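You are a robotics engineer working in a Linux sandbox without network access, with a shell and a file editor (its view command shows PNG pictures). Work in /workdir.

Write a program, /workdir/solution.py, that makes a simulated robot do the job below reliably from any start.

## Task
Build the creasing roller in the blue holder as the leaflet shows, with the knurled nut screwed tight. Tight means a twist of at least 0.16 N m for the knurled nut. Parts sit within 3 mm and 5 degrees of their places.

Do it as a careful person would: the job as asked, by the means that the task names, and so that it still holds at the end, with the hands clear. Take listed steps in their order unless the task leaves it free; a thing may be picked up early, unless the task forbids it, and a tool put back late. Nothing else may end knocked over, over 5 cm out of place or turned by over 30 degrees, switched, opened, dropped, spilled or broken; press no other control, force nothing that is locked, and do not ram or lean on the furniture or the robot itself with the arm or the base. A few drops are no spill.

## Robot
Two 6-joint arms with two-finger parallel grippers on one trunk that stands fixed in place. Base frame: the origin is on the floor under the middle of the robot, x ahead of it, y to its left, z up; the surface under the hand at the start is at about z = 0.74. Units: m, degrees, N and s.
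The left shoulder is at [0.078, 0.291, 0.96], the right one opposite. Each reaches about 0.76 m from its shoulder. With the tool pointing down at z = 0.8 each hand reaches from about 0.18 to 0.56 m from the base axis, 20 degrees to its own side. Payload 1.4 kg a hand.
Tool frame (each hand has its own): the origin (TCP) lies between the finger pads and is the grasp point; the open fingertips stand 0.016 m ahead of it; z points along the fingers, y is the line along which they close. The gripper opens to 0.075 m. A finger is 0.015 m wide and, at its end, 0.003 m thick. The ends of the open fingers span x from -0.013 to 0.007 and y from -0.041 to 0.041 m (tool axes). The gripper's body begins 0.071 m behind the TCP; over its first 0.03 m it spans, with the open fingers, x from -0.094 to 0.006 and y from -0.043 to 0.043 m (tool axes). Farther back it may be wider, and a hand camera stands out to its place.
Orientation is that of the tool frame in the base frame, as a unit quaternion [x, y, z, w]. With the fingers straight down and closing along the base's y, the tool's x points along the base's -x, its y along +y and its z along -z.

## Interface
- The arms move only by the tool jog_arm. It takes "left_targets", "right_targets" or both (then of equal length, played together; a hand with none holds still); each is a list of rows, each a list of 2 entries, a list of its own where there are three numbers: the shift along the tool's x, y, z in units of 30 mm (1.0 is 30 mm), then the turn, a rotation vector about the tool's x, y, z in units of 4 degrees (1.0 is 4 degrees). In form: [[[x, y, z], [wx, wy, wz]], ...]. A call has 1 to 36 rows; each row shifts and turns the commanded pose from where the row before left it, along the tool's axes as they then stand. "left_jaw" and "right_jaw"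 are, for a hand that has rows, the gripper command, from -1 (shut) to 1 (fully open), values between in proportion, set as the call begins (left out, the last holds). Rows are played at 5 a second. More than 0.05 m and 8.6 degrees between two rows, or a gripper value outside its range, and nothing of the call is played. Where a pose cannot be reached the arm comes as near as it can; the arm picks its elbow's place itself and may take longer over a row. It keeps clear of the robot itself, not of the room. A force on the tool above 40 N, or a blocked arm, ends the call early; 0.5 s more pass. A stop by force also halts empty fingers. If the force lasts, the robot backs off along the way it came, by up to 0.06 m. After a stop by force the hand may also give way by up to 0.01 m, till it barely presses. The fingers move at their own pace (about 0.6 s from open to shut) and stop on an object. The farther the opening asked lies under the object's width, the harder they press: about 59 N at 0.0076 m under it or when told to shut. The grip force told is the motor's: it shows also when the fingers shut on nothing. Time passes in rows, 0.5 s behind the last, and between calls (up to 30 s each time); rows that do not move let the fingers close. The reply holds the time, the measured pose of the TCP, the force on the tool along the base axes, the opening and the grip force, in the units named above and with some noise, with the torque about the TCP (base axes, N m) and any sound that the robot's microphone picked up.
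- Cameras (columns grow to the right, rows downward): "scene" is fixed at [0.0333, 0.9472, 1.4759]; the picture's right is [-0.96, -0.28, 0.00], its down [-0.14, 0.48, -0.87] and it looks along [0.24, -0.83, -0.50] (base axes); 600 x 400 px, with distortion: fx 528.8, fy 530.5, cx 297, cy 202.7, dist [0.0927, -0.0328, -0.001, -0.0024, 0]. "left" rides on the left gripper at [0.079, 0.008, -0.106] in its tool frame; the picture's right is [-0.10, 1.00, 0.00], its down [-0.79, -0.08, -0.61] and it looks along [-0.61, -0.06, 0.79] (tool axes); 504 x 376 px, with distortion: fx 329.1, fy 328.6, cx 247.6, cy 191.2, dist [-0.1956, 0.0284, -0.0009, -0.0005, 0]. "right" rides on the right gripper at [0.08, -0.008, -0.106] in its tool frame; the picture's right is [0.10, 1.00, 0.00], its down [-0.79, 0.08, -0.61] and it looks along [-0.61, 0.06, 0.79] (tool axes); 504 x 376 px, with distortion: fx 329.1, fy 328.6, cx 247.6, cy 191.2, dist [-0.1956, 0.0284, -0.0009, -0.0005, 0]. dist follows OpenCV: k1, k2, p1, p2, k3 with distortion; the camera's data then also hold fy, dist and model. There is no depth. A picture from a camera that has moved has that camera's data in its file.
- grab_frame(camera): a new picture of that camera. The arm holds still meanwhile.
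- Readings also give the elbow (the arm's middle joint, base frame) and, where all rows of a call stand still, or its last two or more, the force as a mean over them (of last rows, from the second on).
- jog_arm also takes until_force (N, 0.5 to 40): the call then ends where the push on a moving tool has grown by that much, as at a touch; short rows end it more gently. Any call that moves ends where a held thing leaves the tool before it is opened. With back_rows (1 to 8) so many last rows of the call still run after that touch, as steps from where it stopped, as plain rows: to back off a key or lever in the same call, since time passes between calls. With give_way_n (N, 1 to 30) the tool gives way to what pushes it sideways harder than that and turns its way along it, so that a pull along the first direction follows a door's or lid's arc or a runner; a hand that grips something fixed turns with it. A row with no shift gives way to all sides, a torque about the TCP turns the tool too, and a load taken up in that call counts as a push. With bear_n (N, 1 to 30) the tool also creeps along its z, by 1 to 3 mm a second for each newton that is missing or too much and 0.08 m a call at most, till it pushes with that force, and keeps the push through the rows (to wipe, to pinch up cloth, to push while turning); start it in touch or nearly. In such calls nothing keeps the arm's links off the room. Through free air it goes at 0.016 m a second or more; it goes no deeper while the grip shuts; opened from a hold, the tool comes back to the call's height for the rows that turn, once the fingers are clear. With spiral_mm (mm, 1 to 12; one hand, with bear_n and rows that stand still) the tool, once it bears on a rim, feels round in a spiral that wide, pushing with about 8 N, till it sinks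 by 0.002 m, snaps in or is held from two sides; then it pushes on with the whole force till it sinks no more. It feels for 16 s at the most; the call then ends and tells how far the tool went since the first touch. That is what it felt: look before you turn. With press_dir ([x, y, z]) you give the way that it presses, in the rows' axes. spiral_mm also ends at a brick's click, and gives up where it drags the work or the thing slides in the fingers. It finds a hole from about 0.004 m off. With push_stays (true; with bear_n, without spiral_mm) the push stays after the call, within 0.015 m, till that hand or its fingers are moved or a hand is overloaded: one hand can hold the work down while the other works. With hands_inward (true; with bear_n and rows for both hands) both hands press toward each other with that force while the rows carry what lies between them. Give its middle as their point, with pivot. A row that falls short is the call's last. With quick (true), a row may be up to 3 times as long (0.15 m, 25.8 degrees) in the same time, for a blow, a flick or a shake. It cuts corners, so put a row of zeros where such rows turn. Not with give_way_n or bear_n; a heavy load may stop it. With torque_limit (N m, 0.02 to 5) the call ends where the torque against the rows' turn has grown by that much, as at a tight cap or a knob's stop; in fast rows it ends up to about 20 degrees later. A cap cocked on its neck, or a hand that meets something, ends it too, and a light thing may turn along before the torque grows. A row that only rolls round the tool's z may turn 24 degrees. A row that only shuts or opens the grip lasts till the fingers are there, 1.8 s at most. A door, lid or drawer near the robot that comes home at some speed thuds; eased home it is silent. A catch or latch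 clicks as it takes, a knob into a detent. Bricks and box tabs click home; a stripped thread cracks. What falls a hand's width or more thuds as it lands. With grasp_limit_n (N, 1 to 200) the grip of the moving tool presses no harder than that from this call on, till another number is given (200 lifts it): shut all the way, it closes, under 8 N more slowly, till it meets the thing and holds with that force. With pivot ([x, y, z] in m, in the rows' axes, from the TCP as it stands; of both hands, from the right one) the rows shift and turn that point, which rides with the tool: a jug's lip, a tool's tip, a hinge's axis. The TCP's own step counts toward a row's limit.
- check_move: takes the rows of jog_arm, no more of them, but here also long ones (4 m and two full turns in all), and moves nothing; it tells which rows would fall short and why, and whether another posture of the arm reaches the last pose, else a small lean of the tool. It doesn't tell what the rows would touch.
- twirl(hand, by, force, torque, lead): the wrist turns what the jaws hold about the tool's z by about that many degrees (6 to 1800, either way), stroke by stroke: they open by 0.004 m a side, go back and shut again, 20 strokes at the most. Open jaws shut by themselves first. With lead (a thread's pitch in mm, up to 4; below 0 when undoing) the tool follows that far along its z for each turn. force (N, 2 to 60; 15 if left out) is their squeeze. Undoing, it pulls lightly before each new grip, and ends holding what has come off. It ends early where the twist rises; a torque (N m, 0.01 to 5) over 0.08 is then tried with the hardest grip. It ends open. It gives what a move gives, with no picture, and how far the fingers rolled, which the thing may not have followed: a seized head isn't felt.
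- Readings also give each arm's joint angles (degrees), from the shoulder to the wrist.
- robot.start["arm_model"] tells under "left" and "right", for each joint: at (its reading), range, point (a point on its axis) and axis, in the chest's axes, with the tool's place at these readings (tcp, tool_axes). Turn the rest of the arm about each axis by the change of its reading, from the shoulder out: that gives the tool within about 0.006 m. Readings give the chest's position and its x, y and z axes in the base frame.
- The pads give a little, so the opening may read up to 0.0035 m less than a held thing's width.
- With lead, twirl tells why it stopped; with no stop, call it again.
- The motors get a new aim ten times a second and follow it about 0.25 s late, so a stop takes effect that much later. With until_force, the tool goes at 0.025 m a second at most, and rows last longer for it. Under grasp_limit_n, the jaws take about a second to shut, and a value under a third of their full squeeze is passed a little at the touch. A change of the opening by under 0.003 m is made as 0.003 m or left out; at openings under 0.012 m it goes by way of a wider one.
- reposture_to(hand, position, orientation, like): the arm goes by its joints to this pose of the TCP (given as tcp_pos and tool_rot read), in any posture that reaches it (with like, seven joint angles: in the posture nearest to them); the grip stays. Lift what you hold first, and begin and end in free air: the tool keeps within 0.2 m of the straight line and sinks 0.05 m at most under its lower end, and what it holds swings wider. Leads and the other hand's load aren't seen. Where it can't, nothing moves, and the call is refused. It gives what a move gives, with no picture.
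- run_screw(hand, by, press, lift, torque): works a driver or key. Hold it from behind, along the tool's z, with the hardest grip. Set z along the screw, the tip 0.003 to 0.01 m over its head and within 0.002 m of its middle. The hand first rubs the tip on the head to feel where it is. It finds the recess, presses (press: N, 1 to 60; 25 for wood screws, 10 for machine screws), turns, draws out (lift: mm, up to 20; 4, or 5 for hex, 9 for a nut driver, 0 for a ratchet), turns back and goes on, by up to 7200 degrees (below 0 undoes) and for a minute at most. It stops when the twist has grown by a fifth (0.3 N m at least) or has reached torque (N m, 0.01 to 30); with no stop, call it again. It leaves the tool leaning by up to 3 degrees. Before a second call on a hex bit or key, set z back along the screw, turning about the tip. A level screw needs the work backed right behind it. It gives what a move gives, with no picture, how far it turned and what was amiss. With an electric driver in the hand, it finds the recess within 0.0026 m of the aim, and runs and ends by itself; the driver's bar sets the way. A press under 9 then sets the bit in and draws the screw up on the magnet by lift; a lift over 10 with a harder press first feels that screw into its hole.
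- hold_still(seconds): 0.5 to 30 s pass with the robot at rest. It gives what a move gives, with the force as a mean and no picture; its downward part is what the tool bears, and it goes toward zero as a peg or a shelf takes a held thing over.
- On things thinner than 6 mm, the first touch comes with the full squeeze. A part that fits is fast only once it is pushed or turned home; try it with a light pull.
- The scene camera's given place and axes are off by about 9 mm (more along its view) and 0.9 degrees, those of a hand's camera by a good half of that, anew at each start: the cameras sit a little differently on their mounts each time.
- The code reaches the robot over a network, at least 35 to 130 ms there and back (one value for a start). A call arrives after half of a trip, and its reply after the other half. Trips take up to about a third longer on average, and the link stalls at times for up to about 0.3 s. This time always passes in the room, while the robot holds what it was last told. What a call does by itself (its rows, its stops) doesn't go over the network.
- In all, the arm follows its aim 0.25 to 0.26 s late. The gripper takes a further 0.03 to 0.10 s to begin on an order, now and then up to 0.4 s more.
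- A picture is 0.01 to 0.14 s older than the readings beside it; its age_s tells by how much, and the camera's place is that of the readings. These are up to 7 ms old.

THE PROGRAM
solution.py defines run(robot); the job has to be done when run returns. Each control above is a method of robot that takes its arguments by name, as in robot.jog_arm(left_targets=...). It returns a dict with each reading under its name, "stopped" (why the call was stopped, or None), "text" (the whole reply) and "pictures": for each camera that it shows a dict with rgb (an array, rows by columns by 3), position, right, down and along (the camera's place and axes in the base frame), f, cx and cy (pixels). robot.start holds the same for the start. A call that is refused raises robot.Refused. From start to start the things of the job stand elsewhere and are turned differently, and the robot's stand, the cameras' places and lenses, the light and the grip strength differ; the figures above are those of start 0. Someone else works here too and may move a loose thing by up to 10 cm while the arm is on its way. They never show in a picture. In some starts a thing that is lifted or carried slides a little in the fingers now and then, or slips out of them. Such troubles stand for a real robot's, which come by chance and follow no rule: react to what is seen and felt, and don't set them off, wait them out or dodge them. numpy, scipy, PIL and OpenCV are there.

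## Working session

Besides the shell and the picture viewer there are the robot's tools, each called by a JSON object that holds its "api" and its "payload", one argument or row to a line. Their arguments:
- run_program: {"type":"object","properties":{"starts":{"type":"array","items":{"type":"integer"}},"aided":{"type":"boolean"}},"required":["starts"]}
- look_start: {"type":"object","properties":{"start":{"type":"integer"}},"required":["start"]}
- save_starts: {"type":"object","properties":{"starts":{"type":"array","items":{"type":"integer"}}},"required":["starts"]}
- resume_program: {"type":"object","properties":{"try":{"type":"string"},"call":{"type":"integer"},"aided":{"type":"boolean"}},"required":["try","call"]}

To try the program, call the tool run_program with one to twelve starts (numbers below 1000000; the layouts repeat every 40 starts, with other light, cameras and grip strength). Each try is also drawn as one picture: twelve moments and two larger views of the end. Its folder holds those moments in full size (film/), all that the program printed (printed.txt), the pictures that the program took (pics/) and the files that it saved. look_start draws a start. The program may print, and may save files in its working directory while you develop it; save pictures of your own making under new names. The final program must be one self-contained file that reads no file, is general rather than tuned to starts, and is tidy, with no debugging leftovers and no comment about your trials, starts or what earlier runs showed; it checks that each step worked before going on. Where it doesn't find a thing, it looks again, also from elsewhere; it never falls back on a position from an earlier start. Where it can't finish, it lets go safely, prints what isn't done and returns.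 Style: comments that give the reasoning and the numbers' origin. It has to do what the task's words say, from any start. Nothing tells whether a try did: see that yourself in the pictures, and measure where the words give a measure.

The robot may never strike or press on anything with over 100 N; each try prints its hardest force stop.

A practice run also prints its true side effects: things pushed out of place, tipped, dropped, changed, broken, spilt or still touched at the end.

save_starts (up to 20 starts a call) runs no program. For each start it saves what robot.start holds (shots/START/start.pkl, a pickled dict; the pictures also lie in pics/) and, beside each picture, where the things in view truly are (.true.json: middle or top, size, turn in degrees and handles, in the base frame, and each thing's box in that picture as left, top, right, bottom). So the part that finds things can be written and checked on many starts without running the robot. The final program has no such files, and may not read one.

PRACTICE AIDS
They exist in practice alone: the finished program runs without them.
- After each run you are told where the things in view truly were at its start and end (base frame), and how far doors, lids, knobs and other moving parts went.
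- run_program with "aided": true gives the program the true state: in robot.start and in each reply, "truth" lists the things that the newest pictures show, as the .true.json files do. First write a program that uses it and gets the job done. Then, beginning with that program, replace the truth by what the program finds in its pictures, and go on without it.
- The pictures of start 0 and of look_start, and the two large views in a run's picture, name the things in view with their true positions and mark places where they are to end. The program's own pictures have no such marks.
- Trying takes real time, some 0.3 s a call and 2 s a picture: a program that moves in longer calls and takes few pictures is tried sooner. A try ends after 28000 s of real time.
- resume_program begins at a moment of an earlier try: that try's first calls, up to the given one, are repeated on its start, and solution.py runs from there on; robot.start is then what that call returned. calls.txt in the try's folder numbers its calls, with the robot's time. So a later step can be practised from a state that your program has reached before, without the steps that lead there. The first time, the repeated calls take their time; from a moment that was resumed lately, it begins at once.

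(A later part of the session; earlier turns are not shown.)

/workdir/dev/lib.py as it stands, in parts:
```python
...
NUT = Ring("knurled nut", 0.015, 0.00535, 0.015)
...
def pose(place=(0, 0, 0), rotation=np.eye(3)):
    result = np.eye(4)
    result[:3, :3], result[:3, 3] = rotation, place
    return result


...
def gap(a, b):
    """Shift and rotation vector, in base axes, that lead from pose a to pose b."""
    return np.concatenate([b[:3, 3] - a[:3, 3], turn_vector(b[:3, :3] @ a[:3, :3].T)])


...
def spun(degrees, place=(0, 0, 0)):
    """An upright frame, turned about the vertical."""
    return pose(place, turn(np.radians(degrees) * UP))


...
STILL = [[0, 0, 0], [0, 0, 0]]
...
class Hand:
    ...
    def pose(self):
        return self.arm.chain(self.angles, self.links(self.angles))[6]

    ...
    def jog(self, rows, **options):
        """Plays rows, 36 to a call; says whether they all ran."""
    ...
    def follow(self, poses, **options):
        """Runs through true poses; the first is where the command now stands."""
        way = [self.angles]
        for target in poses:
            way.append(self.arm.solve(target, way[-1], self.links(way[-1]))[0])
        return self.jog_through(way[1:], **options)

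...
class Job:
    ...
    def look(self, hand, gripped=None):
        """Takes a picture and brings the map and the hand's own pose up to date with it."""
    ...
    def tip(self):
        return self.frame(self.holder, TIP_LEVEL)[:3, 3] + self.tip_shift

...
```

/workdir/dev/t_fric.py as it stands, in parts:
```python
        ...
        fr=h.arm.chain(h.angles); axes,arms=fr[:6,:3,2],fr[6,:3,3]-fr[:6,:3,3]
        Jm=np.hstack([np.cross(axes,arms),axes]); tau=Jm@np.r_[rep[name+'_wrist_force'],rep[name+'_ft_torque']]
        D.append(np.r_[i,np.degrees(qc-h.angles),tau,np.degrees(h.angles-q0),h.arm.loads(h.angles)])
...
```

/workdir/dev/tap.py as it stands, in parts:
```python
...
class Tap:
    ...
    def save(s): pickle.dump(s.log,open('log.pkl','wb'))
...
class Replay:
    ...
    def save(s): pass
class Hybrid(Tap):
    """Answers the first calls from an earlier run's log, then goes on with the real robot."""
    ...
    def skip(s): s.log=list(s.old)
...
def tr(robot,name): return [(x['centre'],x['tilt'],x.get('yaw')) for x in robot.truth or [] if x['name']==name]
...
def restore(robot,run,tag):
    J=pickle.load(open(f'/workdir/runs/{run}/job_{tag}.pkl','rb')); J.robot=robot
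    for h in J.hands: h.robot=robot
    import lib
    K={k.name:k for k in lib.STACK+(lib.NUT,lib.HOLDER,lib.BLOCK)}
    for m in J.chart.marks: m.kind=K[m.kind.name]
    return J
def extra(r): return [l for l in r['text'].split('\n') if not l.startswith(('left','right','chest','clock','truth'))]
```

```bash
cd /workdir; cat src/d_motion.py
```

```text
# ----------------------------------------------------------------------------------------
# Moving a hand to true poses.
# ----------------------------------------------------------------------------------------
STILL = [[0, 0, 0], [0, 0, 0]]
NOTHING = np.zeros((0, 4))
GAIN = 0.7      # each move scatters by about 0.4 mm, so a miss is not taken out in full


def line(a, b, step=0.02, angle=6.0):
    """Poses along the straight way from a to b, both included."""
    six = gap(a, b)
    count = max(np.linalg.norm(six[:3]) / step, np.degrees(np.linalg.norm(six[3:])) / angle, 1)
    return [moved(a, six * t) for t in np.linspace(0, 1, int(np.ceil(count)) + 1)]


def hand_balls(opening):
    """Balls (x, y, z, radius) in the tool frame that cover fingers, gripper and camera."""
    fingers = []
    for side in (-1, 1):
        end, base = finger_corners(opening, side).reshape(2, 2, 2, 3)
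        for up, across in product(np.linspace(0, 1, 8), np.linspace(0, 1, 8)):
            level = end + up * (base - end)
            fingers.extend(level[0] + across * (level[1] - level[0]))
    rail = [(x, y, -0.078, 0.007) for x, y in product(np.linspace(-0.087, 0, 7),
                                                      np.linspace(-0.04, 0.04, 7))]
    stalk = [(x, 0, -0.128, 0.014) for x in (0.0, 0.02, 0.04, 0.06)]
    return np.vstack([np.c_[fingers, np.zeros(len(fingers))], rail, stalk,
                      [(0.083, 0, -0.122, 0.028), (-0.044, 0, -0.115, 0.036)]])


def carried(frame, balls):
    return np.c_[apply(frame, balls[:, :3]), balls[:, 3]]


class Hand:
    """One arm. All poses here are true ones, on the map; the readings stay inside."""

    def __init__(self, robot, name, chart):
        self.robot, self.name, self.chart, self.arm = robot, name, chart, chart.arms[name]
        self.side = 1 if name == "left" else -1
        self.angles, self.play, self.slack = self.arm.zero, np.zeros(6), np.zeros(6)
        self.load = NOTHING         # balls round what the fingers hold
        self.misreads = []          # the tool by each picture, seen from the tool as read
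        self.read(robot.start)

    def read(self, reply):
        self.reply = reply
        self.opening = reply[self.name + "_opening"]
        *vector, scalar = unit(np.array(reply[self.name + "_tool_rot"]))
        rotation = turn(2 * np.arctan2(np.linalg.norm(vector), scalar) * unit(np.array(vector)))
        # The joint angles are rounded to 0.1 degrees, nearly 1 mm; the tool's place is finer.
        rounded = np.radians(reply[self.name + "_joint angles"])[self.arm.joints]
        self.reading = pose(reply[self.name + "_tcp_pos"], rotation)
        misread = np.median(self.misreads or [np.zeros(3)], 0)
        angles = self.arm.solve(self.reading @ pose(misread), rounded)[0]
        # A motor that turns back first crosses its joint's play.
        width = abs(Kinematics.USUAL[Kinematics.PLAY]) + np.radians(0.02)
        self.play = np.clip(self.play + (angles - self.angles) / width, -1, 1)
        self.angles = angles
        return reply

    def links(self, angles):
        return self.arm.flawed(self.chart.errors(self.name), self.arm.loads(angles), self.play,
                               self.slack)

    @property
    def pose(self):
        return self.arm.chain(self.angles, self.links(self.angles))[6]

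    def reach(self, target, guess):
        """Joint angles for a true pose, or None if they come near a joint's end."""
        angles, reached = self.arm.solve(target, guess, self.links(guess))
        # A nearly straight elbow makes the hand's height uncertain.
        room = np.radians([6, 6, 26, 6, 6, 5])
        inside = np.all((angles > self.arm.low + room) & (angles < self.arm.high - room))
        return angles if reached and inside else None

    def bearing(self, place):
        """Direction of a place from the shoulder, in degrees."""
        return np.degrees(np.arctan2(*(np.asarray(place)[:2] - self.arm.shoulder[:2])[::-1]))

    def balls(self, angles, shape):
        """Balls round the hand, its wrist and its forearm at these joint angles."""
        frames = self.arm.chain(angles, self.links(self.angles))
        elbow, wrist, knuckle, roll = frames[2:6, :3, 3]
        limb = [(elbow + wrist) / 2, wrist, knuckle, 1.6 * knuckle - 0.6 * roll, roll]
        return np.vstack([carried(frames[6], shape), np.c_[limb, np.full(5, 0.045)]])

    def jog(self, rows, **options):
        """Plays rows, 36 to a call; says whether they all ran."""
        for first in range(0, len(rows), 36):
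            reply = self.read(self.robot.jog_arm(
                **{self.name + "_targets": rows[first:first + 36]}, **options))
            if reply["stopped"] or "out of reach" in reply["text"]:
                return False
        return True

    def jog_through(self, way, **options):
        """Runs through joint angles; the first is where the command now stands."""
        tools = [self.arm.chain(angles)[6] for angles in way]
        steps = [inverse(a) @ b for a, b in zip(tools, tools[1:])]
        rows = [[(s[:3, 3] / 0.03).tolist(), (np.degrees(turn_vector(s[:3, :3])) / 4).tolist()]
                for s in steps]
        # After a brisk move the arm needs a moment more to come to rest.
        return self.jog(rows + [STILL] * (1 + int(np.linalg.norm(rows[-1][0]) > 0.1)), **options)

    def follow(self, poses, **options):
        """Runs through true poses; the first is where the command now stands."""
        way = [self.angles]
        for target in poses:
            way.append(self.arm.solve(target, way[-1], self.links(way[-1]))[0])
        return self.jog_through(way[1:], **options)

    def slide(self, target, step=0.02, **options):
        return self.follow(line(self.pose, target, step), **options)

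    def settle(self, target, across=0.0005, along=0.001, tries=6):
        """Creeps up on a pose. The joints stick, so each try adds what is still missing."""
        for _ in range(tries):
            miss = gap(self.pose, target)
            if (np.hypot(*miss[:2]) < across and abs(miss[2]) < along
                    and np.linalg.norm(miss[3:]) < np.radians(0.6)):
                return
            if not self.slide(moved(self.pose, GAIN * miss)):
                return

    def sink(self, target, step=0.004, push=0.009):
        """Goes down to a pose in short calls; returns how far above it the hand came to rest.

        In free air the hand trails its command by up to 5 mm. Where it trails by more than
        push, it bears on something, with about 1 N for each further millimetre.
        """
        lag = 0.0
        while True:
            before = self.pose
            miss = gap(before, target)
            if miss[2] > -0.0007:
                return -miss[2]
            if lag > push:
                self.slide(raised(before, lag - 0.004))
                return -miss[2]
            shift = GAIN * miss
            shift[2] = max(miss[2] - 0.0005, -step)
            if not self.slide(moved(before, shift), max(step / 3, 0.002)):
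                return -gap(self.pose, target)[2]
            lag += gap(before, self.pose)[2] - shift[2]

    def feel(self, width):
        """Bears down on a rim and spirals till what it holds sinks into the hole."""
        self.jog([STILL] * 3, bear_n=6, spiral_mm=1000 * width, press_dir=(-self.pose[2, :3]).tolist())

    def jaws(self, opening, rows=1, **options):
        self.jog([STILL] * rows,
                 **{self.name + "_jaw": float(np.clip(2 * opening / WIDE - 1, -1, 1))}, **options)

    def photo(self):
        """A new picture with the hand itself masked out, and its view for the map."""
        photo = Photo(self.robot.grab_frame(camera=self.name)["pictures"][self.name])
        tool = photo.camera.pose @ inverse(self.arm.seat)
        self.misreads.append(apply(inverse(self.reading), tool[:3, 3]))
        self.angles = self.arm.solve(tool, self.angles)[0]
        view = View(self.name, self.angles, self.arm.loads(self.angles), self.play,
                    self.slack.copy(), photo.camera, [])
        self.chart.aim(view)
        tool = self.tool_in(photo)
        for side in (-1, 1):
            photo.hide(apply(tool, finger_corners(self.opening, side)))
        photo.hide(apply(tool, list(product((0.006, -0.09), (-0.07, 0.07), (-0.064, -0.1)))))
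        return photo, view

    def tool_in(self, photo):
        return photo.camera.pose @ inverse(self.chart.seat(self.name))


# An upright obstacle: a rectangle about a frame's origin, widened by a radius, up to top.
Post = namedtuple("Post", "frame half radius top")
# The robot's own shelf, and the wall on its right.
FIXTURES = [Post(pose(), (0.165, 0.44), 0.0, 0.855), Post(pose((0, -1, 0)), (2, 0.46), 0.0, 2.0)]
LEAFLET_TOP, LEAFLET_LEAN = 1.01, np.radians(28)


def leaflet_front(photos):
    """(y, x) along the foot of the leaflets: where a wide stretch without mat begins."""
    cell, mat = 0.005, False
    for photo in photos:
        points, tones, seen = photo.plan(TABLE, (0.45, -0.6), (0.9, 0.6), cell)
        mat = mat | ndimage.binary_opening(has_tint(tones, "mat") & seen, np.ones((2, 2)))
    covered = ndimage.binary_opening(~mat, np.ones((14, 16)))       # larger than any part
    covered[:round(0.08 / cell)], covered[-1] = False, True
    front = points[np.argmax(covered, 0), 0, 0] - cell
    return points[0, :, 1], ndimage.minimum_filter1d(front, 5)


def clearance(balls, posts, front):
    """How near these balls come to anything that stands on the table."""
    x, y, z, radius = balls.T
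    edge = np.interp(y, *front)
    nearest = np.maximum((edge - x) * np.cos(LEAFLET_LEAN) + (z - TABLE) * np.sin(LEAFLET_LEAN),
                         z - LEAFLET_TOP)
    for post in posts:
        outside = abs(apply(inverse(post.frame), balls[:, :3])[:, :2]) - post.half
        beside = (np.linalg.norm(np.maximum(outside, 0), axis=1) + np.minimum(outside.max(1), 0)
                  - post.radius)
        above = z - post.top
        nearest = np.minimum(nearest, np.where((beside > 0) & (above > 0), np.hypot(beside, above),
                                               np.maximum(beside, above)))
    return (nearest - radius).min()
```

```bash
cd /workdir; cat src/e_job.py
```

```text
# ----------------------------------------------------------------------------------------
# The job.
# ----------------------------------------------------------------------------------------
# The left hand's views (x, y, yaw, tilt); the right hand's are their mirror images. Together
# they show all of the mat within reach about three times, from varied postures.
SURVEY = ((0.28, 0.18, -15, 0), (0.44, 0.18, -15, 10), (0.40, 0.12, -75, 10),
          (0.40, 0.36, -90, -10), (0.32, 0.12, 45, 0), (0.40, 0.0, 75, -20),
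          (0.44, 0.24, 90, -20))
SURVEY_LEVEL = 0.97             # the fingertips pass 5 cm over the spindle
PARKING = (0.25, 0.38, 1.0)
PAD = np.array([0, 0, 0.011])   # the middle of the fingers' ends, in the tool frame
HOLDER_TOP = TABLE + 0.034
TIP_LEVEL = HOLDER_TOP - FOOT + TIP
SPINDLE_GRIP = TIP - 0.058      # on the smooth shaft, with the tip clear of the gripper's body


def holding(tilt, height):
    """The tool's pose in the frame of an upright thing that it holds at this height."""
    return pose(height * UP - leaning(tilt) @ PAD, leaning(tilt))


def balls_round(radius, bottom, top):
    return np.c_[np.vstack([circle(radius, bottom), circle(radius, top)]), np.zeros(48)]


Plan = namedtuple("Plan", "cost hand grip pick place")


class Held:
    """A thing in the fingers, and the circle on it (height, radius, inside) that shows how."""

    def __init__(self, kind, plan, grip, height, radius, inside):
        self.kind, self.plan, self.grip = kind, plan, grip
        self.height, self.radius, self.inside = height, radius, inside


class Job:
    def __init__(self, robot):
        self.robot = robot
        self.chart = Map(robot.start)
        self.hands = [Hand(robot, name, self.chart) for name in self.chart.arms]
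        self.front = ((0.0,), (0.53,))
        self.built = []             # (radius, top) of what stands in the holder
        self.in_block = True
        self.holder = None
        self.tip_shift = np.zeros(3)

    # -- Looking ---------------------------------------------------------------------------

    def marks(self, kind):
        """Where things of a kind were seen and not missed since, the best known first."""
        return sorted((m for m in self.chart.marks if m.kind is kind and not m.gone),
                      key=lambda m: -m.seen)

    def frame(self, mark, z=TABLE):
        return raised(placed(self.chart.place(mark)), z)

    def shoot(self, hand):
        photo, view = hand.photo()
        if hand.opening > WIDE - 0.0004:
            self.chart.note_fingertips(hand.name, photo)
        return photo, view

    def search(self, photo):
        boxes = []
        for kind in (HOLDER, BLOCK):
            known = self.marks(kind)[:1] if self.holder else []
            box = known and trace_box(photo, kind, self.chart.place(known[0]), known=True)
            if not box and not (known and kind is HOLDER):
                box = find_box(photo, kind)
            boxes += [box] if box else []
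        return boxes + find_rings(photo)

    def look(self, hand, gripped=None):
        """Takes a picture and brings the map and the hand's own pose up to date with it."""
        photo, view = self.shoot(hand)
        plain = photo.free.copy()
        if gripped:
            photo.hide(apply(self.frame(gripped), balls_round(gripped.kind.radius, 0, gripped.kind.height)[:, :3]))
        if len(hand.load):
            photo.hide(carried(hand.tool_in(photo), hand.load)[:, :3], 15)
        bottom = HOLDER_TOP
        for radius, top in self.built:
            photo.hide(apply(self.frame(self.holder, 0),
                             np.vstack([circle(radius, bottom), circle(radius, top)])))
            bottom = top
        self.chart.add(view, photo, self.search(photo))
        hand.slack, photo.free, photo.sightings = view.slack, plain, view.sightings
        return photo

    def vantage(self, hand, place, yaw, tilt, level):
        """The tool's pose at a level from which a place shows just above the fingertips."""
        tool = spun(yaw, level * UP) @ pose(rotation=leaning(tilt))
        eye = tool @ self.chart.seat(hand.name)
        ray = eye[:3, :3] @ (0, -0.3, 1)
        hit = eye[:3, 3] + ray * (BORE_LEVEL - eye[2, 3]) / ray[2]
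        return pose(np.append(place[:2] - hit[:2], 0)) @ tool

    def survey(self):
        shots = []
        for hand in self.hands:
            for x, y, yaw, tilt in SURVEY:
                self.travel(hand, spun(hand.side * yaw, (x, hand.side * y, SURVEY_LEVEL))
                            @ pose(rotation=leaning(tilt)))
                shots.append(self.shoot(hand))
        self.chart.calibrate(shots, self.search)
        self.front = leaflet_front([photo for photo, _ in shots])
        self.holder = self.marks(HOLDER)[0]

    # -- Getting about ---------------------------------------------------------------------

    def posts(self, but=None):
        posts = list(FIXTURES)
        for mark in self.chart.marks:
            if mark.gone or mark is but:
                continue
            frame, kind = self.frame(mark, 0), mark.kind
            if isinstance(kind, Ring):
                posts.append(Post(frame, (0, 0), kind.radius, TABLE + kind.height))
                continue
            posts.append(Post(frame, (kind.half, kind.half), 0, TABLE + kind.height))
            if kind is BLOCK and self.in_block:
                posts.append(Post(frame, (0, 0), SHAFT_RADIUS, TABLE + kind.height - FOOT + TIP))
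            if kind is HOLDER:
                # Its ears run along y, whichever quarter turn the mark has.
                quarters = round(self.chart.place(mark)[2] / (np.pi / 2))
                posts.append(Post(frame @ spun(-90 * quarters), (0.012, 0.052), 0, TABLE + 0.012))
                posts += [Post(frame, (0, 0), radius, top) for radius, top in self.built]
        return posts

    def overhead(self, hand, tool, angles):
        """Angles that bring the hand and its load high above all, drawn in as reach needs."""
        lowest = carried(tool, np.vstack([hand_balls(WIDE), hand.load]))[:, 2].min()
        tool = raised(tool, max(0.935 - lowest, 0))
        inward = np.append(unit(hand.arm.shoulder[:2] - tool[:2, 3]), 0)
        for pull in np.arange(0, 0.3, 0.02):
            found = hand.reach(pose(pull * inward) @ tool, angles)
            if found is not None:
                return [found]
        return []

    def route(self, hand, goal):
        """The way through joint angles to a goal: straight if that is clear, else over the top."""
        shape, posts = np.vstack([hand_balls(hand.opening), hand.load]), self.posts()
        start = hand.angles
        tools = [hand.arm.chain(q, hand.links(q))[6] for q in (start, goal)]
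        rise, sink = (self.overhead(hand, tool, q) for tool, q in zip(tools, (start, goal)))

        def room(angles):
            balls = hand.balls(angles, shape)
            return min(clearance(balls, posts, self.front), balls[:, 2].min() - TABLE)

        enough = min(0.018, 0.8 * room(start), 0.8 * room(goal))
        options = []
        for stops in ([], sink, rise, rise + sink):
            stops, way = [start, *stops, goal], [start]
            for a, b in zip(stops, stops[1:]):
                # Even steps of at most 3 cm and 6 degrees of the tool.
                tools = [hand.arm.chain(a + t * (b - a))[6] for t in np.linspace(0, 1, 7)]
                count = 6 * max(max(np.linalg.norm(g[:3]) / 0.03, np.linalg.norm(g[3:]) / 0.105)
                                for g in map(gap, tools, tools[1:]))
                way += list(np.linspace(a, b, int(count) + 2)[1:])
            options.append((min(room(q) for a, b in zip(way, way[1:])
                                for q in ((a + b) / 2, b)), way))
            if options[-1][0] >= enough:
                break
        least, way = max(options, key=lambda option: option[0])
        if least < min(enough, 0.004):
            raise Trouble("no clear way for the %s hand" % hand.name)
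        return way

    def travel(self, hand, target):
        for other in self.hands:
            if other is not hand:
                self.park(other)
        self.drive(hand, target)

    def drive(self, hand, target):
        goal = hand.reach(target, hand.arm.zero)
        if goal is None:
            raise Trouble("a place is out of the %s hand's reach" % hand.name)
        hand.slack = np.zeros(6)
        if not hand.jog_through(self.route(hand, goal)):
            raise Trouble("the %s arm was stopped on its way" % hand.name)

    def park(self, hand):
        target = pose(np.multiply(PARKING, (1, hand.side, 1)), leaning(0))
        if np.linalg.norm(gap(hand.pose, target)[:3]) > 0.04:
            self.drive(hand, target)

    # -- Choosing a grip -------------------------------------------------------------------

    def stance(self, hand, frame, grip, lifts, opening, posts):
        """The cost of working at these heights over a frame with this grip; None if it can't."""
        angles, shape, room = hand.arm.zero, hand_balls(opening), 1.0
        for lift in lifts:
            angles = hand.reach(raised(frame, lift) @ grip, angles)
            if angles is None:
                return None
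            room = min(room, clearance(hand.balls(angles, shape), posts, self.front))
        if room < 0.003:
            return None
        # A bent elbow and a wrist near its middle place the hand best.
        return (max(0.015 - room, 0) / 0.004 + (angles[5] / 1.2) ** 2
                + max(np.radians(45) - angles[2], 0) / 0.2)

    def plan_spindle(self, block):
        source = self.frame(block, TABLE + BLOCK.height - FOOT)
        socket = self.frame(self.holder, HOLDER_TOP - FOOT)
        plans = []
        for hand, tilt in product(self.hands, (15, 25, 35, 45, 55)):
            grip = holding(tilt, SPINDLE_GRIP)
            # The foot fits the socket every quarter turn.
            for yaw in range(0, 90, 15):
                both = []
                for frame, but in ((source, block), (socket, None)):
                    ahead = hand.bearing(frame[:3, 3]) - np.degrees(turn_vector(frame[:3, :3])[2])
                    first = yaw + 90 * np.floor((ahead - yaw) / 90)
                    options = [(self.stance(hand, frame @ spun(a), grip, (0.045, 0), 0.04,
                                            self.posts(but)), a) for a in (first, first + 90)]
                    both += sorted((cost, a) for cost, a in options if cost is not None)[:1]
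                if len(both) == 2:
                    plans.append(Plan(both[0][0] + both[1][0] + tilt / 15, hand, grip,
                                      both[0][1], both[1][1]))
        return min(plans, key=lambda plan: plan.cost)

    def best_stance(self, hand, frame, grip, lifts, opening, posts):
        """(cost, yaw) of the best way to turn the hand about a round thing, or None."""
        best = None
        for offset in (0, 15, -15, 30, -30, 45, -45, 60, -60, 75, -75, 90, -90, 105, -105):
            if best and best[0] < (np.radians(abs(offset)) / 1.2) ** 2:
                break
            yaw = hand.bearing(frame[:3, 3]) + offset
            cost = self.stance(hand, spun(yaw, frame[:3, 3]), grip, lifts, opening, posts)
            if cost is not None and (best is None or cost < best[0]):
                best = (cost, yaw)
        return best

    def plan_ring(self, mark, goal, lifts):
        """The cheapest hand and tilt that take a ring from its mark to a goal, or None."""
        kind, best = mark.kind, None
        opening = min(2 * kind.radius + 0.02, WIDE)
        posts = [post for post in self.posts(mark) if post.top < HOLDER_TOP + 0.002 or any(post.half)]
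        for tilt, hand in product(range(10, 50, 5), self.hands):
            cost = tilt / 10 + max(tilt - 30, 0)
            if best and best.cost < cost:
                break
            # The lowest corner of the fingers stays 2.5 mm over the ring's bottom.
            slant = np.radians(tilt)
            grip = holding(tilt, max(0.0025 + 0.005 * np.cos(slant) + 0.006 * np.sin(slant),
                                     kind.height / 2))
            place = self.best_stance(hand, goal, grip, lifts, opening, posts)
            pick = place and self.best_stance(hand, self.frame(mark), grip, (0.04, 0), opening,
                                              self.posts(mark))
            if pick and (best is None or cost + pick[0] + place[0] < best.cost):
                best = Plan(cost + pick[0] + place[0], hand, grip, pick[1], place[1])
        return best
```

```bash
cd /workdir; cat src/f_steps.py; cat dev/tap.py; cat dev/build.sh
```

```text
    # -- Finding and holding ---------------------------------------------------------------

    def find(self, kind):
        if not self.marks(kind):
            raise Trouble("the %s is nowhere to be seen" % kind.name)
        return self.marks(kind)[0]

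    def tip(self):
        return self.frame(self.holder, TIP_LEVEL)[:3, 3] + self.tip_shift

    def sight(self, hand, mark):
        """Looks for a thing at its mark; returns the mark it has now, or None if it's away."""
        for other, _ in self.look(hand).sightings:
            if (other.kind is mark.kind and
                    np.linalg.norm((self.chart.place(other) - self.chart.place(mark))[:2]) < 0.005):
                return other
        mark.gone = True
        return None

    def measure_held(self, hand, photo, held, level=None):
        """Brings the grip up to date with a picture; False if the thing is not in the fingers.

        Its circle shows in which direction from the camera it lies. How far away is told by
        its level, where it stands on something, and else by a clear change of its size.
        """
        tool, eye = hand.tool_in(photo), photo.camera.pose[:3, 3]
        frame = tool @ inverse(held.grip) @ pose(held.height * UP)
        fit = photo.find_circle(frame, held.radius, held.inside, 0.012)
        if fit.support < 0.65 or abs(fit.values[2] / held.radius - 1) > 0.15:
            return False
        middle = apply(frame, (*fit.values[:2], 0))
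        if level is not None:
            scale = (level + held.height - eye[2]) / (middle[2] - eye[2])
            held.radius = fit.values[2] * scale
        else:
            scale = held.radius / fit.values[2]
            scale = scale if abs(scale - 1) > 0.02 else 1
        shift = apply(inverse(frame), eye + scale * (middle - eye))
        note("  held", shift * 1e3, fit.values[2] * 1e3, fit.support)
        if held.kind is BLOCK:
            # The spindle rather turns about the pads than slides across them.
            pad = apply(held.grip, PAD)
            swing = np.cross(shift, UP) / (pad[2] - held.height)
            held.grip = inverse(pose(pad + shift[2] * UP, turn(swing)) @ pose(-pad)) @ held.grip
        else:
            held.grip = pose(-shift) @ held.grip
        return True

    # -- The spindle -----------------------------------------------------------------------

    def take_spindle(self):
        for _ in range(5):
            block = self.find(BLOCK)
            plan = self.plan_spindle(block)
            hand, level = plan.hand, TABLE + BLOCK.height - FOOT

            def source():
                return self.frame(block, level) @ spun(plan.pick)

            hand.jaws(0.05)
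            self.travel(hand, source() @ pose((-0.05, 0, 0.03)) @ plan.grip)
            block = self.sight(hand, block)
            if not block:
                continue
            hand.slide(raised(source(), 0.008) @ plan.grip, 0.01)
            home = hand.pose
            block = self.sight(hand, block)
            if block:
                hand.sink(source() @ plan.grip)
                hand.settle(source() @ plan.grip, 0.0007, 0.002)
                hand.jaws(0)
                photo = self.look(hand)
                held = Held(BLOCK, plan, inverse(source()) @ hand.pose, FLANGE, 0.01285, "bright")
                if 0.008 < hand.opening < 0.014 and self.measure_held(hand, photo, held, level):
                    self.in_block = False
                    hand.load = carried(inverse(held.grip), balls_round(FLANGE_RADIUS, 0, FLANGE))
                    hand.slide(raised(hand.pose, 0.045), 0.004)
                    return held
                hand.jaws(0.05)
            hand.slide(home @ inverse(plan.grip) @ pose((-0.05, 0, 0.03)) @ plan.grip)
        raise Trouble("the spindle could not be gripped")

    def mount_spindle(self):
        held = self.take_spindle()
        hand = held.plan.hand

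        def over(lift):
            return self.frame(self.holder, HOLDER_TOP - FOOT + lift) @ spun(held.plan.place) @ held.grip

        def check(level=None):
            if not self.measure_held(hand, self.look(hand), held, level):
                raise Trouble("the spindle slipped out of the fingers")
            note("  spindle", gap(over(0), hand.pose)[:3] * 1e3, truth(self, "steel spindle"))

        self.travel(hand, over(FOOT + 0.028))
        for attempt in range(8):
            check()
            hand.slide(over(FOOT + 0.012), 0.005)
            hand.sink(over(FOOT + 0.003))
            check()
            hand.settle(over(FOOT + 0.003), 0.0004, 0.0025)
            note("  aimed", gap(over(0), hand.pose)[:3] * 1e3)
            rest = hand.sink(over(FOOT - 0.008), 0.003)
            if rest > 0.004:
                check(HOLDER_TOP)
                hand.feel(0.003)
                rest = -gap(hand.pose, over(FOOT - 0.008))[2]
            if rest < 0.004 and hand.sink(over(-0.001), 0.005) < 0.005:
                break
            hand.slide(raised(hand.pose, 0.02), 0.005)
        else:
            raise Trouble("the spindle's foot would not go into the socket")
        check()
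        hand.jaws(0.05)
        hand.load = NOTHING
        hand.slide(over(0) @ inverse(held.grip) @ pose((-0.05, 0, 0.03)) @ held.grip, 0.01)
        self.built = [(FLANGE_RADIUS, HOLDER_TOP - FOOT + FLANGE), (SHAFT_RADIUS, TIP_LEVEL)]
        self.look(hand)

    # -- The rings -------------------------------------------------------------------------

    def pick(self, mark, plan):
        """Takes a ring off the mat; None if it is not there after all."""
        hand, kind = plan.hand, mark.kind

        def source():
            return spun(plan.pick, self.frame(mark)[:3, 3])

        hand.jaws(2 * kind.radius + 0.02)
        self.travel(hand, raised(source(), 0.05) @ plan.grip)
        held, mark = None, self.sight(hand, mark)
        if mark:
            hand.slide(raised(source(), kind.height / 2 + 0.012) @ plan.grip, 0.008)
            mark = self.sight(hand, mark)
        if mark:
            hand.sink(source() @ plan.grip, 0.008)
            hand.settle(source() @ plan.grip, 0.001, 0.002)
            hand.jaws(0)
            photo = self.look(hand, mark)
            held = Held(kind, plan, inverse(source()) @ hand.pose, kind.height, kind.bore, "dark")
            if (abs(hand.opening + 0.001 - 2 * kind.radius) < 0.003
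                    and self.measure_held(hand, photo, held, TABLE)):
                hand.load = carried(inverse(held.grip), balls_round(kind.radius, 0, kind.height))
            else:
                held = None
                hand.jaws(2 * kind.radius + 0.02)
            mark.gone = True
        hand.slide(raised(hand.pose, max(TABLE + 0.06 - hand.pose[2, 3], 0.001)), 0.01)
        return held

    def stack(self, kind):
        level = self.built[-2][1]
        mark = self.find(kind)

        plan = self.plan_ring(mark, pose(self.tip()), (0.02, -0.05))
        note(kind.name, plan.hand.name, plan.cost, np.degrees(np.arcsin(plan.grip[0, 2])))
        held, hand = self.pick(mark, plan), plan.hand

        def over(lift, side=0.0):
            return spun(plan.place, self.tip()) @ pose((0, side, lift)) @ held.grip

        def check(level=None):
            photo = self.look(hand)
            if not self.measure_held(hand, photo, held, level):
                raise Trouble("the %s slipped out of the fingers" % kind.name)
            note("  ring", gap(over(0), hand.pose)[:3] * 1e3, truth(self, kind.name))
            return photo

        self.travel(hand, over(0.022, kind.radius + 0.018))
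        tip = find_tip(check(), self.tip())
        if tip is not None:
            self.tip_shift += tip - self.tip()
        note("  tip", tip is not None, self.tip_shift * 1e3)
        hand.slide(over(0.022), 0.01)
        for attempt in range(6):
            hand.slide(over(0.013), 0.005)
            hand.sink(over(0.004))
            check()
            hand.settle(over(0.004), 0.0005, 0.0025)
            note("  aimed", gap(over(0), hand.pose)[:3] * 1e3)
            if hand.sink(over(-0.009), 0.003) < 0.004:
                break
            check(TIP_LEVEL)
            hand.slide(raised(hand.pose, 0.02), 0.005)
        else:
            raise Trouble("the %s would not go over the tip" % kind.name)
        depth = min(TIP_LEVEL - level - 0.001, apply(held.grip, PAD)[2] - 0.076 / held.grip[2, 2] - 0.011)
        note("  past shoulder", hand.sink(over(-0.03), 0.005) * 1e3)
        note("  down", hand.sink(over(-depth), 0.012) * 1e3, depth)
        hand.jaws(2 * kind.radius + 0.016)
        hand.load = NOTHING
        self.built.insert(-1, (kind.radius, level + kind.height))
        hand.slide(over(0.03), 0.012)
        self.look(hand)
        note("  end", truth(self, kind.name), truth(self, "steel spindle"))


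def note(*words):
    print(*words)


def truth(job, name):
    return [(t["centre"], t["tilt"]) for t in job.robot.truth or [] if t["name"] == name]
import pickle, sys, os, traceback
import numpy as np
np.set_printoptions(precision=2,suppress=True,linewidth=170)
class Tap:
    """Logs all calls so that a run can be replayed offline."""
    def __init__(s,robot): s._r=robot; s.start=robot.start; s.Refused=robot.Refused; s.log=[('start',{},robot.start)]; s.truth=robot.start.get('truth')
    def __getattr__(s,n):
        f=getattr(s._r,n)
        def call(**k):
            r=f(**k); s.log.append((n,k,r))
            if r.get('truth'): s.truth=r['truth']
            return r
        return call
    def save(s): pickle.dump(s.log,open('log.pkl','wb'))
class End(BaseException): pass
class Replay:
    class Refused(Exception): pass
    def __init__(s,run,upto=10**9): s.all=pickle.load(open(f'/workdir/runs/{run}/log.pkl','rb')); s.start=s.all[0][2]; s.log=s.all[:1]; s.upto=min(upto,len(s.all)-1); s.truth=s.start.get('truth')
    def __getattr__(s,n):
        def call(**k):
            i=len(s.log)
            if i>s.upto or s.all[i][0]!=n: raise End(i,n)
            s.log.append(s.all[i]); r=s.all[i][2]
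            if r.get('truth'): s.truth=r['truth']
            return r
        return call
    def save(s): pass
class Hybrid(Tap):
    """Answers the first calls from an earlier run's log, then goes on with the real robot."""
    def __init__(s,robot,run,upto):
        s.old=pickle.load(open(f'/workdir/runs/{run}/log.pkl','rb'))[:upto+1]; s._r=robot; s.Refused=robot.Refused; s.start=s.old[0][2]; s.log=s.old[:1]; s.truth=s.start.get('truth')
    def skip(s): s.log=list(s.old)
    def __getattr__(s,n):
        def call(**k):
            i=len(s.log)
            if i<len(s.old):
                assert s.old[i][0]==n,(i,n); k,r=s.old[i][1:]
            else: r=getattr(s._r,n)(**k)
            s.log.append((n,k,r))
            if r.get('truth'): s.truth=r['truth']
            return r
        return call
def tr(robot,name): return [(x['centre'],x['tilt'],x.get('yaw')) for x in robot.truth or [] if x['name']==name]
def checkpoint(J,robot,tag):
    J.robot=None
    for h in J.hands: h.robot=None
    pickle.dump(J,open(f'job_{tag}.pkl','wb')); print('checkpoint',tag,len(robot.log)-1)
    J.robot=robot
    for h in J.hands: h.robot=robot
def restore(robot,run,tag):
    J=pickle.load(open(f'/workdir/runs/{run}/job_{tag}.pkl','rb')); J.robot=robot
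    for h in J.hands: h.robot=robot
    import lib
    K={k.name:k for k in lib.STACK+(lib.NUT,lib.HOLDER,lib.BLOCK)}
    for m in J.chart.marks: m.kind=K[m.kind.name]
    return J
def extra(r): return [l for l in r['text'].split('\n') if not l.startswith(('left','right','chest','clock','truth'))]
#!/bin/bash
cat /workdir/src/[a-z]_*.py > /workdir/dev/lib.py
```

```bash
cd /workdir; tail -5 runs/020_start8/printed.txt; cat > solution.py <<'EOF'
import sys; sys.path.insert(0,'/workdir/dev')
from lib import *
from tap import *
def run(robot):
    robot=Hybrid(robot,'020_start8',416); robot.skip()
    try:
        J=restore(robot,'020_start8','stop'); kind=NUT; h=J.hands[1]
        p0=h.pose
        def rep(tag):
            J.look(h)
            g=gap(p0,h.pose)
            print(len(robot.log)-1,tag,g[:3]*1e3,np.degrees(g[3:]),'F',h.reply[h.name+'_wrist_force'],h.reply[h.name+'_ft_torque'],h.opening,tr(robot,kind.name),tr(robot,'steel spindle'),extra(h.reply)[1:])
        rep('start')
        ax=J.tip()
        for n in range(14):
            p=h.pose
            r=pose(ax)@spun(-1.0)@pose(-ax)
            h.follow([p,r@p]); h.jog([STILL]*3)
            rep(n+1)
    finally: robot.save()
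EOF
```

```text
408 turned [ 1.51 -0.14 -1.98] [-0.27 -0.55  0.15] F [-0.1, -0.8, -0.9] [0.01, -0.1, 0.01] 0.0298 [([0.387, -0.049, 0.895], 1, -116.0)] [([0.387, -0.049, 0.828], 1, -92.0)] []
414 grip [-0.74  0.12 -0.5 ] [-0.06  0.14  0.01] F [0.4, 0.8, 0.0] [0.05, -0.01, 0.02] 0.0298 []
416 turned [ 0.44  1.51 -0.43] [ 0.19 -0.26  0.48] F [-0.6, 0.5, 0.2] [0.06, 0.02, 0.0] 0.0298 [([0.387, -0.05, 0.894], 0, -179.0)] [([0.387, -0.05, 0.828], 0, -92.0)] ['stopped in row 12 (right hand): the torque grew by the amount asked; the commanded pose is now the measured one']
checkpoint stop 416
26.657354132561977 0.018283128850212035
```

{"api": "resume_program", "payload": {
  "try": "020_start8",
  "call": 416,
  "aided": true
}}

```text
start 8: the program ran to its end; ended at 766 s after 43 calls; force stops 0; side effects: cr nut is still touched; picture: runs/021_start8/film.png
truly, at the start (base frame, m): steel spindle middle [0.343, 0.122, 0.824], turned -107.0 degrees; feed wheel middle [0.524, -0.101, 0.749], turned 37.0 degrees; short spacer middle [0.234, -0.164, 0.748], turned -80.0 degrees; creasing wheel middle [0.288, -0.105, 0.747], turned -173.0 degrees; long spacer middle [0.428, -0.153, 0.756], turned -128.0 degrees; creasing wheel middle [0.273, 0.009, 0.747], turned -93.0 degrees; steel collar middle [0.439, 0.024, 0.746], turned -156.0 degrees; knurled nut middle [0.315, -0.29, 0.747], turned 112.0 degrees; spindle block middle [0.343, 0.122, 0.755], turned -107.0 degrees; gusset envelope right flap middle [0.349, 0.331, 0.741], turned to -0.0 degrees (shut 90.0, open 0.0); gusset envelope right gusset middle [0.349, 0.36, 0.741], turned to -0.0 degrees (shut 90.0, open 0.0); leaflet middle [0.702, -0.095, 0.873], turned -96.0 degrees; gusset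 envelope middle [0.349, 0.45, 0.741], turned -90.0 degrees; gusset envelope bottom gusset middle [0.281, 0.45, 0.741], turned to 0.0 degrees (shut 90.0, open 0.0); gusset envelope bottom flap middle [0.233, 0.45, 0.741], turned to 0.0 degrees (shut 90.0, open 0.0); gusset envelope top gusset middle [0.419, 0.45, 0.741], turned to 0.0 degrees (shut 90.0, open 0.0)
truly, at the end (base frame, m): steel spindle middle [0.387, -0.05, 0.828], turned -94.0 degrees; feed wheel middle [0.387, -0.049, 0.789], turned 51.0 degrees; short spacer middle [0.387, -0.049, 0.806], turned -46.0 degrees; creasing wheel middle [0.387, -0.05, 0.821], turned 164.0 degrees; long spacer middle [0.386, -0.05, 0.844], turned -116.0 degrees; creasing wheel middle [0.386, -0.05, 0.867], turned -131.0 degrees; steel collar middle [0.386, -0.05, 0.88], turned -132.0 degrees; knurled nut middle [0.387, -0.05, 0.894], turned 174.0 degrees; spindle block middle [0.34, 0.123, 0.755], turned -107.0 degrees; gusset envelope bottom gusset middle [0.281, 0.45, 0.741], turned to 0.0 degrees (shut 90.0, open 0.0); gusset envelope bottom flap middle [0.233, 0.45, 0.741], turned to 0.0 degrees (shut 90.0, open 0.0); gusset envelope right gusset middle [0.349, 0.36, 0.741], turned to -0.0 degrees (shut 90.0, open 0.0); gusset envelope right flap middle [0.349, 0.331, 0.741], turned to -0.0 degrees (shut 90.0, open 0.0); gusset envelope middle [0.349, 0.45, 0.741], turned -90.0 degrees; gusset envelope top gusset middle [0.419, 0.45, 0.741], turned to 0.0 degrees (shut 90.0, open 0.0); gusset envelope left gusset middle [0.349, 0.54, 0.741], turned to -0.0 degrees (shut 90.0, open 0.0)
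truly, parts that move: gusset envelope right flap turns from 90 (shut) to 0 (open) degrees: -0 at the start, -0 to -0 on the way, -0 at the end; gusset envelope right gusset turns from 90 (shut) to 0 (open) degrees: -0 at the start, -0 to -0 on the way, -0 at the end; gusset envelope bottom gusset turns from 90 (shut) to 0 (open) degrees: 0 at the start, 0 to 0 on the way, 0 at the end; gusset envelope bottom flap turns from 90 (shut) to 0 (open) degrees: 0 at the start, 0 to 0 on the way, 0 at the end; gusset envelope top gusset turns from 90 (shut) to 0 (open) degrees: 0 at the start, 0 to 0 on the way, 0 at the end; gusset envelope left gusset turns from 90 (shut) to 0 (open) degrees: -0 at the start, -0 to -0 on the way, -0 at the end
start [ 0.04 -0.1  -0.06] [-0.    0.01  0.  ] F [-0.6, 0.5, 0.2] [0.06, 0.02, 0.0] 0.0298 [([0.387, -0.05, 0.894], 0, -179.0)] [([0.387, -0.05, 0.828], 0, -92.0)] []
420 1 [ 0.06 -0.12 -0.06] [-0.03 -0.02 -0.97] F [0.4, -0.7, -0.4] [0.05, 0.04, 0.03] 0.0298 [([0.387, -0.05, 0.894], 0, -180.0)] [([0.387, -0.05, 0.828], 0, -93.0)] []
423 2 [ 0.06 -0.27 -0.12] [-0.01 -0.07 -1.37] F [0.7, 0.6, 0.2] [0.06, 0.05, 0.12] 0.0298 [([0.387, -0.05, 0.894], 0, 180.0)] [([0.387, -0.05, 0.828], 0, -93.0)] []
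426 3 [-0.   -0.54 -0.13] [ 0.01 -0.06 -1.59] F [0.2, -0.5, 0.6] [0.08, 0.06, 0.22] 0.0298 [([0.387, -0.05, 0.894], 0, 180.0)] [([0.387, -0.05, 0.828], 0, -94.0)] []
429 4 [ 0.16 -0.51 -0.1 ] [-0.04 -0.04 -2.24] F [1.2, -0.2, 0.5] [0.06, 0.09, 0.32] 0.0298 [([0.387, -0.05, 0.894], 0, 179.0)] [([0.387, -0.05, 0.828], 0, -94.0)] []
432 5 [ 0.09 -0.49 -0.16] [-0.06 -0.11 -3.22] F [0.8, -0.3, 0.5] [0.04, 0.06, 0.28] 0.0298 [([0.387, -0.05, 0.894], 0, 178.0)] [([0.387, -0.05, 0.828], 0, -94.0)] []
435 6 [-0.28 -0.68 -0.18] [-0.08 -0.06 -4.15] F [0.8, -0.3, 1.1] [0.06, 0.12, 0.33] 0.0298 [([0.387, -0.05, 0.894], 0, 177.0)] [([0.387, -0.05, 0.828], 0, -94.0)] []
438 7 [-0.02 -0.59 -0.25] [-0.08 -0.14 -5.03] F [1.1, -0.1, 1.0] [0.08, 0.1, 0.26] 0.0298 [([0.387, -0.05, 0.894], 0, 176.0)] [([0.387, -0.05, 0.828], 0, -94.0)] []
441 8 [ 0.14 -0.68 -0.22] [-0.1  -0.12 -6.2 ] F [1.6, -0.5, 0.8] [0.13, 0.09, 0.3] 0.0298 [([0.387, -0.05, 0.894], 0, 175.0)] [([0.387, -0.05, 0.828], 0, -94.0)] []
444 9 [-0.01 -0.53 -0.24] [-0.13 -0.16 -6.65] F [1.5, -0.3, -0.3] [0.09, 0.09, 0.41] 0.0298 [([0.387, -0.05, 0.894], 0, 175.0)] [([0.387, -0.05, 0.828], 0, -94.0)] []
447 10 [ 0.41 -0.56 -0.42] [-0.28  0.05 -6.87] F [-0.9, -1.7, 0.5] [0.12, 0.01, 0.53] 0.0298 [([0.387, -0.05, 0.894], 0, 175.0)] [([0.387, -0.05, 0.828], 0, -94.0)] []
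450 11 [-0.16 -0.42 -0.32] [-0.37  0.11 -7.45] F [-0.8, -1.8, 0.1] [0.09, 0.05, 0.6] 0.0298 [([0.387, -0.05, 0.894], 0, 174.0)] [([0.387, -0.05, 0.828], 0, -94.0)] []
453 12 [ 0.19 -0.4  -0.48] [-0.23 -0.   -8.07] F [-0.2, -0.6, 1.0] [0.05, 0.08, 0.63] 0.0298 [([0.387, -0.05, 0.894], 0, 174.0)] [([0.387, -0.05, 0.828], 0, -94.0)] []
456 13 [ 0.27 -0.19 -0.51] [-0.24  0.01 -9.01] F [-0.8, -2.1, -0.2] [0.05, 0.06, 0.62] 0.0298 [([0.387, -0.05, 0.894], 0, 174.0)] [([0.387, -0.05, 0.828], 0, -94.0)] []
459 14 [ 0.55  0.19 -0.41] [ -0.25   0.   -10.05] F [1.2, -1.4, 0.1] [0.03, 0.09, 0.57] 0.03 [([0.387, -0.05, 0.894], 0, 174.0)] [([0.387, -0.05, 0.828], 0, -94.0)] []
```

```bash
cd /workdir; tail -2 runs/021_start8/calls.txt | cut -c1-200; cat > solution.py <<'EOF'
import sys; sys.path.insert(0,'/workdir/dev')
from lib import *
from tap import *
def run(robot):
    robot=Hybrid(robot,'020_start8',416); robot.skip()
    try:
        J=restore(robot,'020_start8','stop'); kind=NUT; h=J.hands[1]
        p0=h.pose; ax=J.tip()
        def rep(tag):
            robot.grab_frame(camera='right')
            g=gap(p0,h.pose)
            print(tag,np.degrees(g[5]).round(2),'F',h.reply[h.name+'_wrist_force'],h.reply[h.name+'_ft_torque'],h.opening,tr(robot,kind.name)[0][2],tr(robot,'steel spindle')[0][2],extra(h.reply))
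        cmd=0
        for d in [1.5]*14+[-3]*6+[-1.5]*8+[-3]*12+[2]*14:
            p=h.pose; cmd+=d
            r=pose(ax)@spun(d)@pose(-ax)
            h.follow([p,r@p])
            rep(cmd)
    finally: robot.save()
EOF
```

```text
458 765.3 s jog_arm
459 765.4 s grab_frame
```

{"api": "resume_program", "payload": {
  "try": "020_start8",
  "call": 416,
  "aided": true
}}

```text
start 8: the program ran to its end; ended at 787 s after 108 calls; force stops 0; side effects: cr nut is still touched; picture: runs/022_start8/film.png
truly, at the start (base frame, m): steel spindle middle [0.343, 0.122, 0.824], turned -107.0 degrees; feed wheel middle [0.524, -0.101, 0.749], turned 37.0 degrees; short spacer middle [0.234, -0.164, 0.748], turned -80.0 degrees; creasing wheel middle [0.288, -0.105, 0.747], turned -173.0 degrees; long spacer middle [0.428, -0.153, 0.756], turned -128.0 degrees; creasing wheel middle [0.273, 0.009, 0.747], turned -93.0 degrees; steel collar middle [0.439, 0.024, 0.746], turned -156.0 degrees; knurled nut middle [0.315, -0.29, 0.747], turned 112.0 degrees; spindle block middle [0.343, 0.122, 0.755], turned -107.0 degrees; gusset envelope right flap middle [0.349, 0.331, 0.741], turned to -0.0 degrees (shut 90.0, open 0.0); gusset envelope right gusset middle [0.349, 0.36, 0.741], turned to -0.0 degrees (shut 90.0, open 0.0); leaflet middle [0.702, -0.095, 0.873], turned -96.0 degrees; gusset envelope middle [0.349, 0.45, 0.741], turned -90.0 degrees; gusset envelope bottom gusset middle [0.281, 0.45, 0.741], turned to 0.0 degrees (shut 90.0, open 0.0); gusset envelope bottom flap middle [0.233, 0.45, 0.741], turned to 0.0 degrees (shut 90.0, open 0.0); gusset envelope top gusset middle [0.419, 0.45, 0.741], turned to 0.0 degrees (shut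 90.0, open 0.0)
truly, at the end (base frame, m): steel spindle middle [0.387, -0.05, 0.828], turned -86.0 degrees; feed wheel middle [0.387, -0.05, 0.789], turned 58.0 degrees; short spacer middle [0.387, -0.05, 0.806], turned -38.0 degrees; creasing wheel middle [0.387, -0.051, 0.821], turned 172.0 degrees; long spacer middle [0.387, -0.051, 0.844], turned -108.0 degrees; creasing wheel middle [0.387, -0.051, 0.867], turned -123.0 degrees; steel collar middle [0.387, -0.051, 0.88], turned -124.0 degrees; knurled nut middle [0.387, -0.051, 0.894], turned -164.0 degrees; spindle block middle [0.34, 0.123, 0.755], turned -107.0 degrees; gusset envelope bottom gusset middle [0.281, 0.45, 0.741], turned to 0.0 degrees (shut 90.0, open 0.0); gusset envelope bottom flap middle [0.233, 0.45, 0.741], turned to 0.0 degrees (shut 90.0, open 0.0); gusset envelope right gusset middle [0.349, 0.36, 0.741], turned to -0.0 degrees (shut 90.0, open 0.0); gusset envelope right flap middle [0.349, 0.331, 0.741], turned to -0.0 degrees (shut 90.0, open 0.0); gusset envelope middle [0.349, 0.45, 0.741], turned -90.0 degrees; gusset envelope top gusset middle [0.419, 0.45, 0.741], turned to 0.0 degrees (shut 90.0, open 0.0); gusset envelope left gusset middle [0.349, 0.54, 0.741], turned to -0.0 degrees (shut 90.0, open 0.0)
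truly, parts that move: gusset envelope right flap turns from 90 (shut) to 0 (open) degrees: -0 at the start, -0 to -0 on the way, -0 at the end; gusset envelope right gusset turns from 90 (shut) to 0 (open) degrees: -0 at the start, -0 to -0 on the way, -0 at the end; gusset envelope bottom gusset turns from 90 (shut) to 0 (open) degrees: 0 at the start, 0 to 0 on the way, 0 at the end; gusset envelope bottom flap turns from 90 (shut) to 0 (open) degrees: 0 at the start, 0 to 0 on the way, 0 at the end; gusset envelope top gusset turns from 90 (shut) to 0 (open) degrees: 0 at the start, 0 to 0 on the way, 0 at the end; gusset envelope left gusset turns from 90 (shut) to 0 (open) degrees: -0 at the start, -0 to -0 on the way, -0 at the end
298 -174.0 -94.0 []
1.5 2.86 F [1.5, -0.1, 1.4] [0.12, -0.02, 0.29] 0.0298 -176.0 -94.0 []
0.0 1.59 F [1.9, -0.6, 0.1] [0.14, 0.05, 0.31] 0.0298 -177.0 -94.0 []
-1.5 -0.29 F [0.3, -0.6, 0.5] [0.09, 0.06, 0.3] 0.0298 -179.0 -94.0 []
-3.0 -1.22 F [0.1, -0.4, 0.3] [0.13, 0.05, 0.29] 0.0298 -180.0 -94.0 []
-4.5 -2.82 F [0.0, 0.3, 0.8] [0.1, 0.02, 0.29] 0.0298 179.0 -94.0 []
-6.0 -4.4 F [-0.3, -1.0, 0.8] [0.15, 0.05, 0.28] 0.0298 177.0 -94.0 []
-7.5 -6.17 F [-3.3, -3.4, 0.8] [0.09, -0.02, 0.29] 0.0298 175.0 -94.0 []
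-9.0 -6.86 F [-0.1, -1.1, -0.1] [0.12, -0.08, 0.39] 0.0298 175.0 -94.0 []
-12.0 -8.58 F [2.2, -0.5, 1.4] [0.03, 0.09, 0.6] 0.0298 174.0 -94.0 []
-15.0 -11.55 F [-0.9, -0.2, -0.1] [0.01, 0.08, 0.56] 0.03 174.0 -94.0 []
-18.0 -15.56 F [1.6, -1.4, -0.4] [0.01, 0.09, 0.47] 0.0298 175.0 -94.0 []
-21.0 -19.31 F [-0.1, -2.0, -0.2] [0.07, 0.05, 0.29] 0.0295 175.0 -94.0 []
-24.0 -22.56 F [-1.2, -0.8, 0.4] [0.05, 0.02, 0.3] 0.0293 175.0 -94.0 []
-27.0 -24.77 F [-0.8, -1.3, -1.4] [0.06, 0.08, 0.42] 0.0291 175.0 -94.0 []
-30.0 -26.48 F [0.2, -0.3, 0.4] [0.03, 0.11, 0.64] 0.029 174.0 -94.0 []
-33.0 -28.31 F [0.0, -0.9, -0.5] [0.01, 0.15, 0.81] 0.0291 174.0 -94.0 []
-36.0 -30.49 F [0.6, -1.0, -0.6] [0.02, 0.13, 0.9] 0.0293 174.0 -94.0 []
-39.0 -34.09 F [0.0, -0.7, -0.1] [0.07, 0.1, 0.78] 0.0295 174.0 -94.0 []
-42.0 -38.23 F [2.5, 2.2, 0.1] [0.05, 0.11, 0.7] 0.0298 174.0 -94.0 []
-45.0 -41.41 F [1.0, 0.4, 1.8] [0.1, 0.09, 0.58] 0.03 174.0 -94.0 []
-43.0 -41.08 F [1.1, -0.1, -0.9] [0.03, 0.02, 0.37] 0.03 175.0 -94.0 []
-41.0 -40.72 F [0.1, 0.1, -0.7] [0.01, 0.02, 0.13] 0.03 175.0 -94.0 []
-39.0 -39.9 F [-0.2, -1.2, -0.3] [-0.03, 0.02, 0.01] 0.03 176.0 -93.0 []
-37.0 -38.06 F [0.0, 0.7, 0.2] [-0.08, 0.01, -0.02] 0.03 178.0 -91.0 []
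-35.0 -36.17 F [1.0, 1.2, -0.5] [-0.04, -0.02, 0.0] 0.03 179.0 -89.0 []
-33.0 -34.28 F [-0.6, 0.0, -0.3] [0.01, -0.03, -0.09] 0.03 -179.0 -87.0 []
-31.0 -33.08 F [-0.3, 0.9, -0.8] [-0.13, -0.04, -0.21] 0.03 -178.0 -86.0 []
-29.0 -32.03 F [-1.8, 0.3, 0.7] [-0.07, -0.03, -0.32] 0.03 -177.0 -86.0 []
-27.0 -29.64 F [0.0, 0.9, 1.3] [-0.19, -0.03, -0.32] 0.03 -174.0 -86.0 []
-25.0 -27.79 F [-0.2, 0.8, 1.3] [-0.19, -0.08, -0.29] 0.03 -172.0 -86.0 []
-23.0 -25.89 F [-1.7, -0.7, 0.3] [-0.09, -0.08, -0.32] 0.03 -170.0 -86.0 []
-21.0 -23.67 F [-1.8, 0.1, 0.2] [-0.11, -0.07, -0.29] 0.03 -168.0 -86.0 []
-19.0 -21.55 F [0.6, 0.4, 0.6] [-0.14, -0.13, -0.22] 0.03 -166.0 -86.0 []
-17.0 -19.33 F [-1.9, -1.2, 0.1] [-0.11, -0.15, -0.24] 0.03 -164.0 -86.0 []
```

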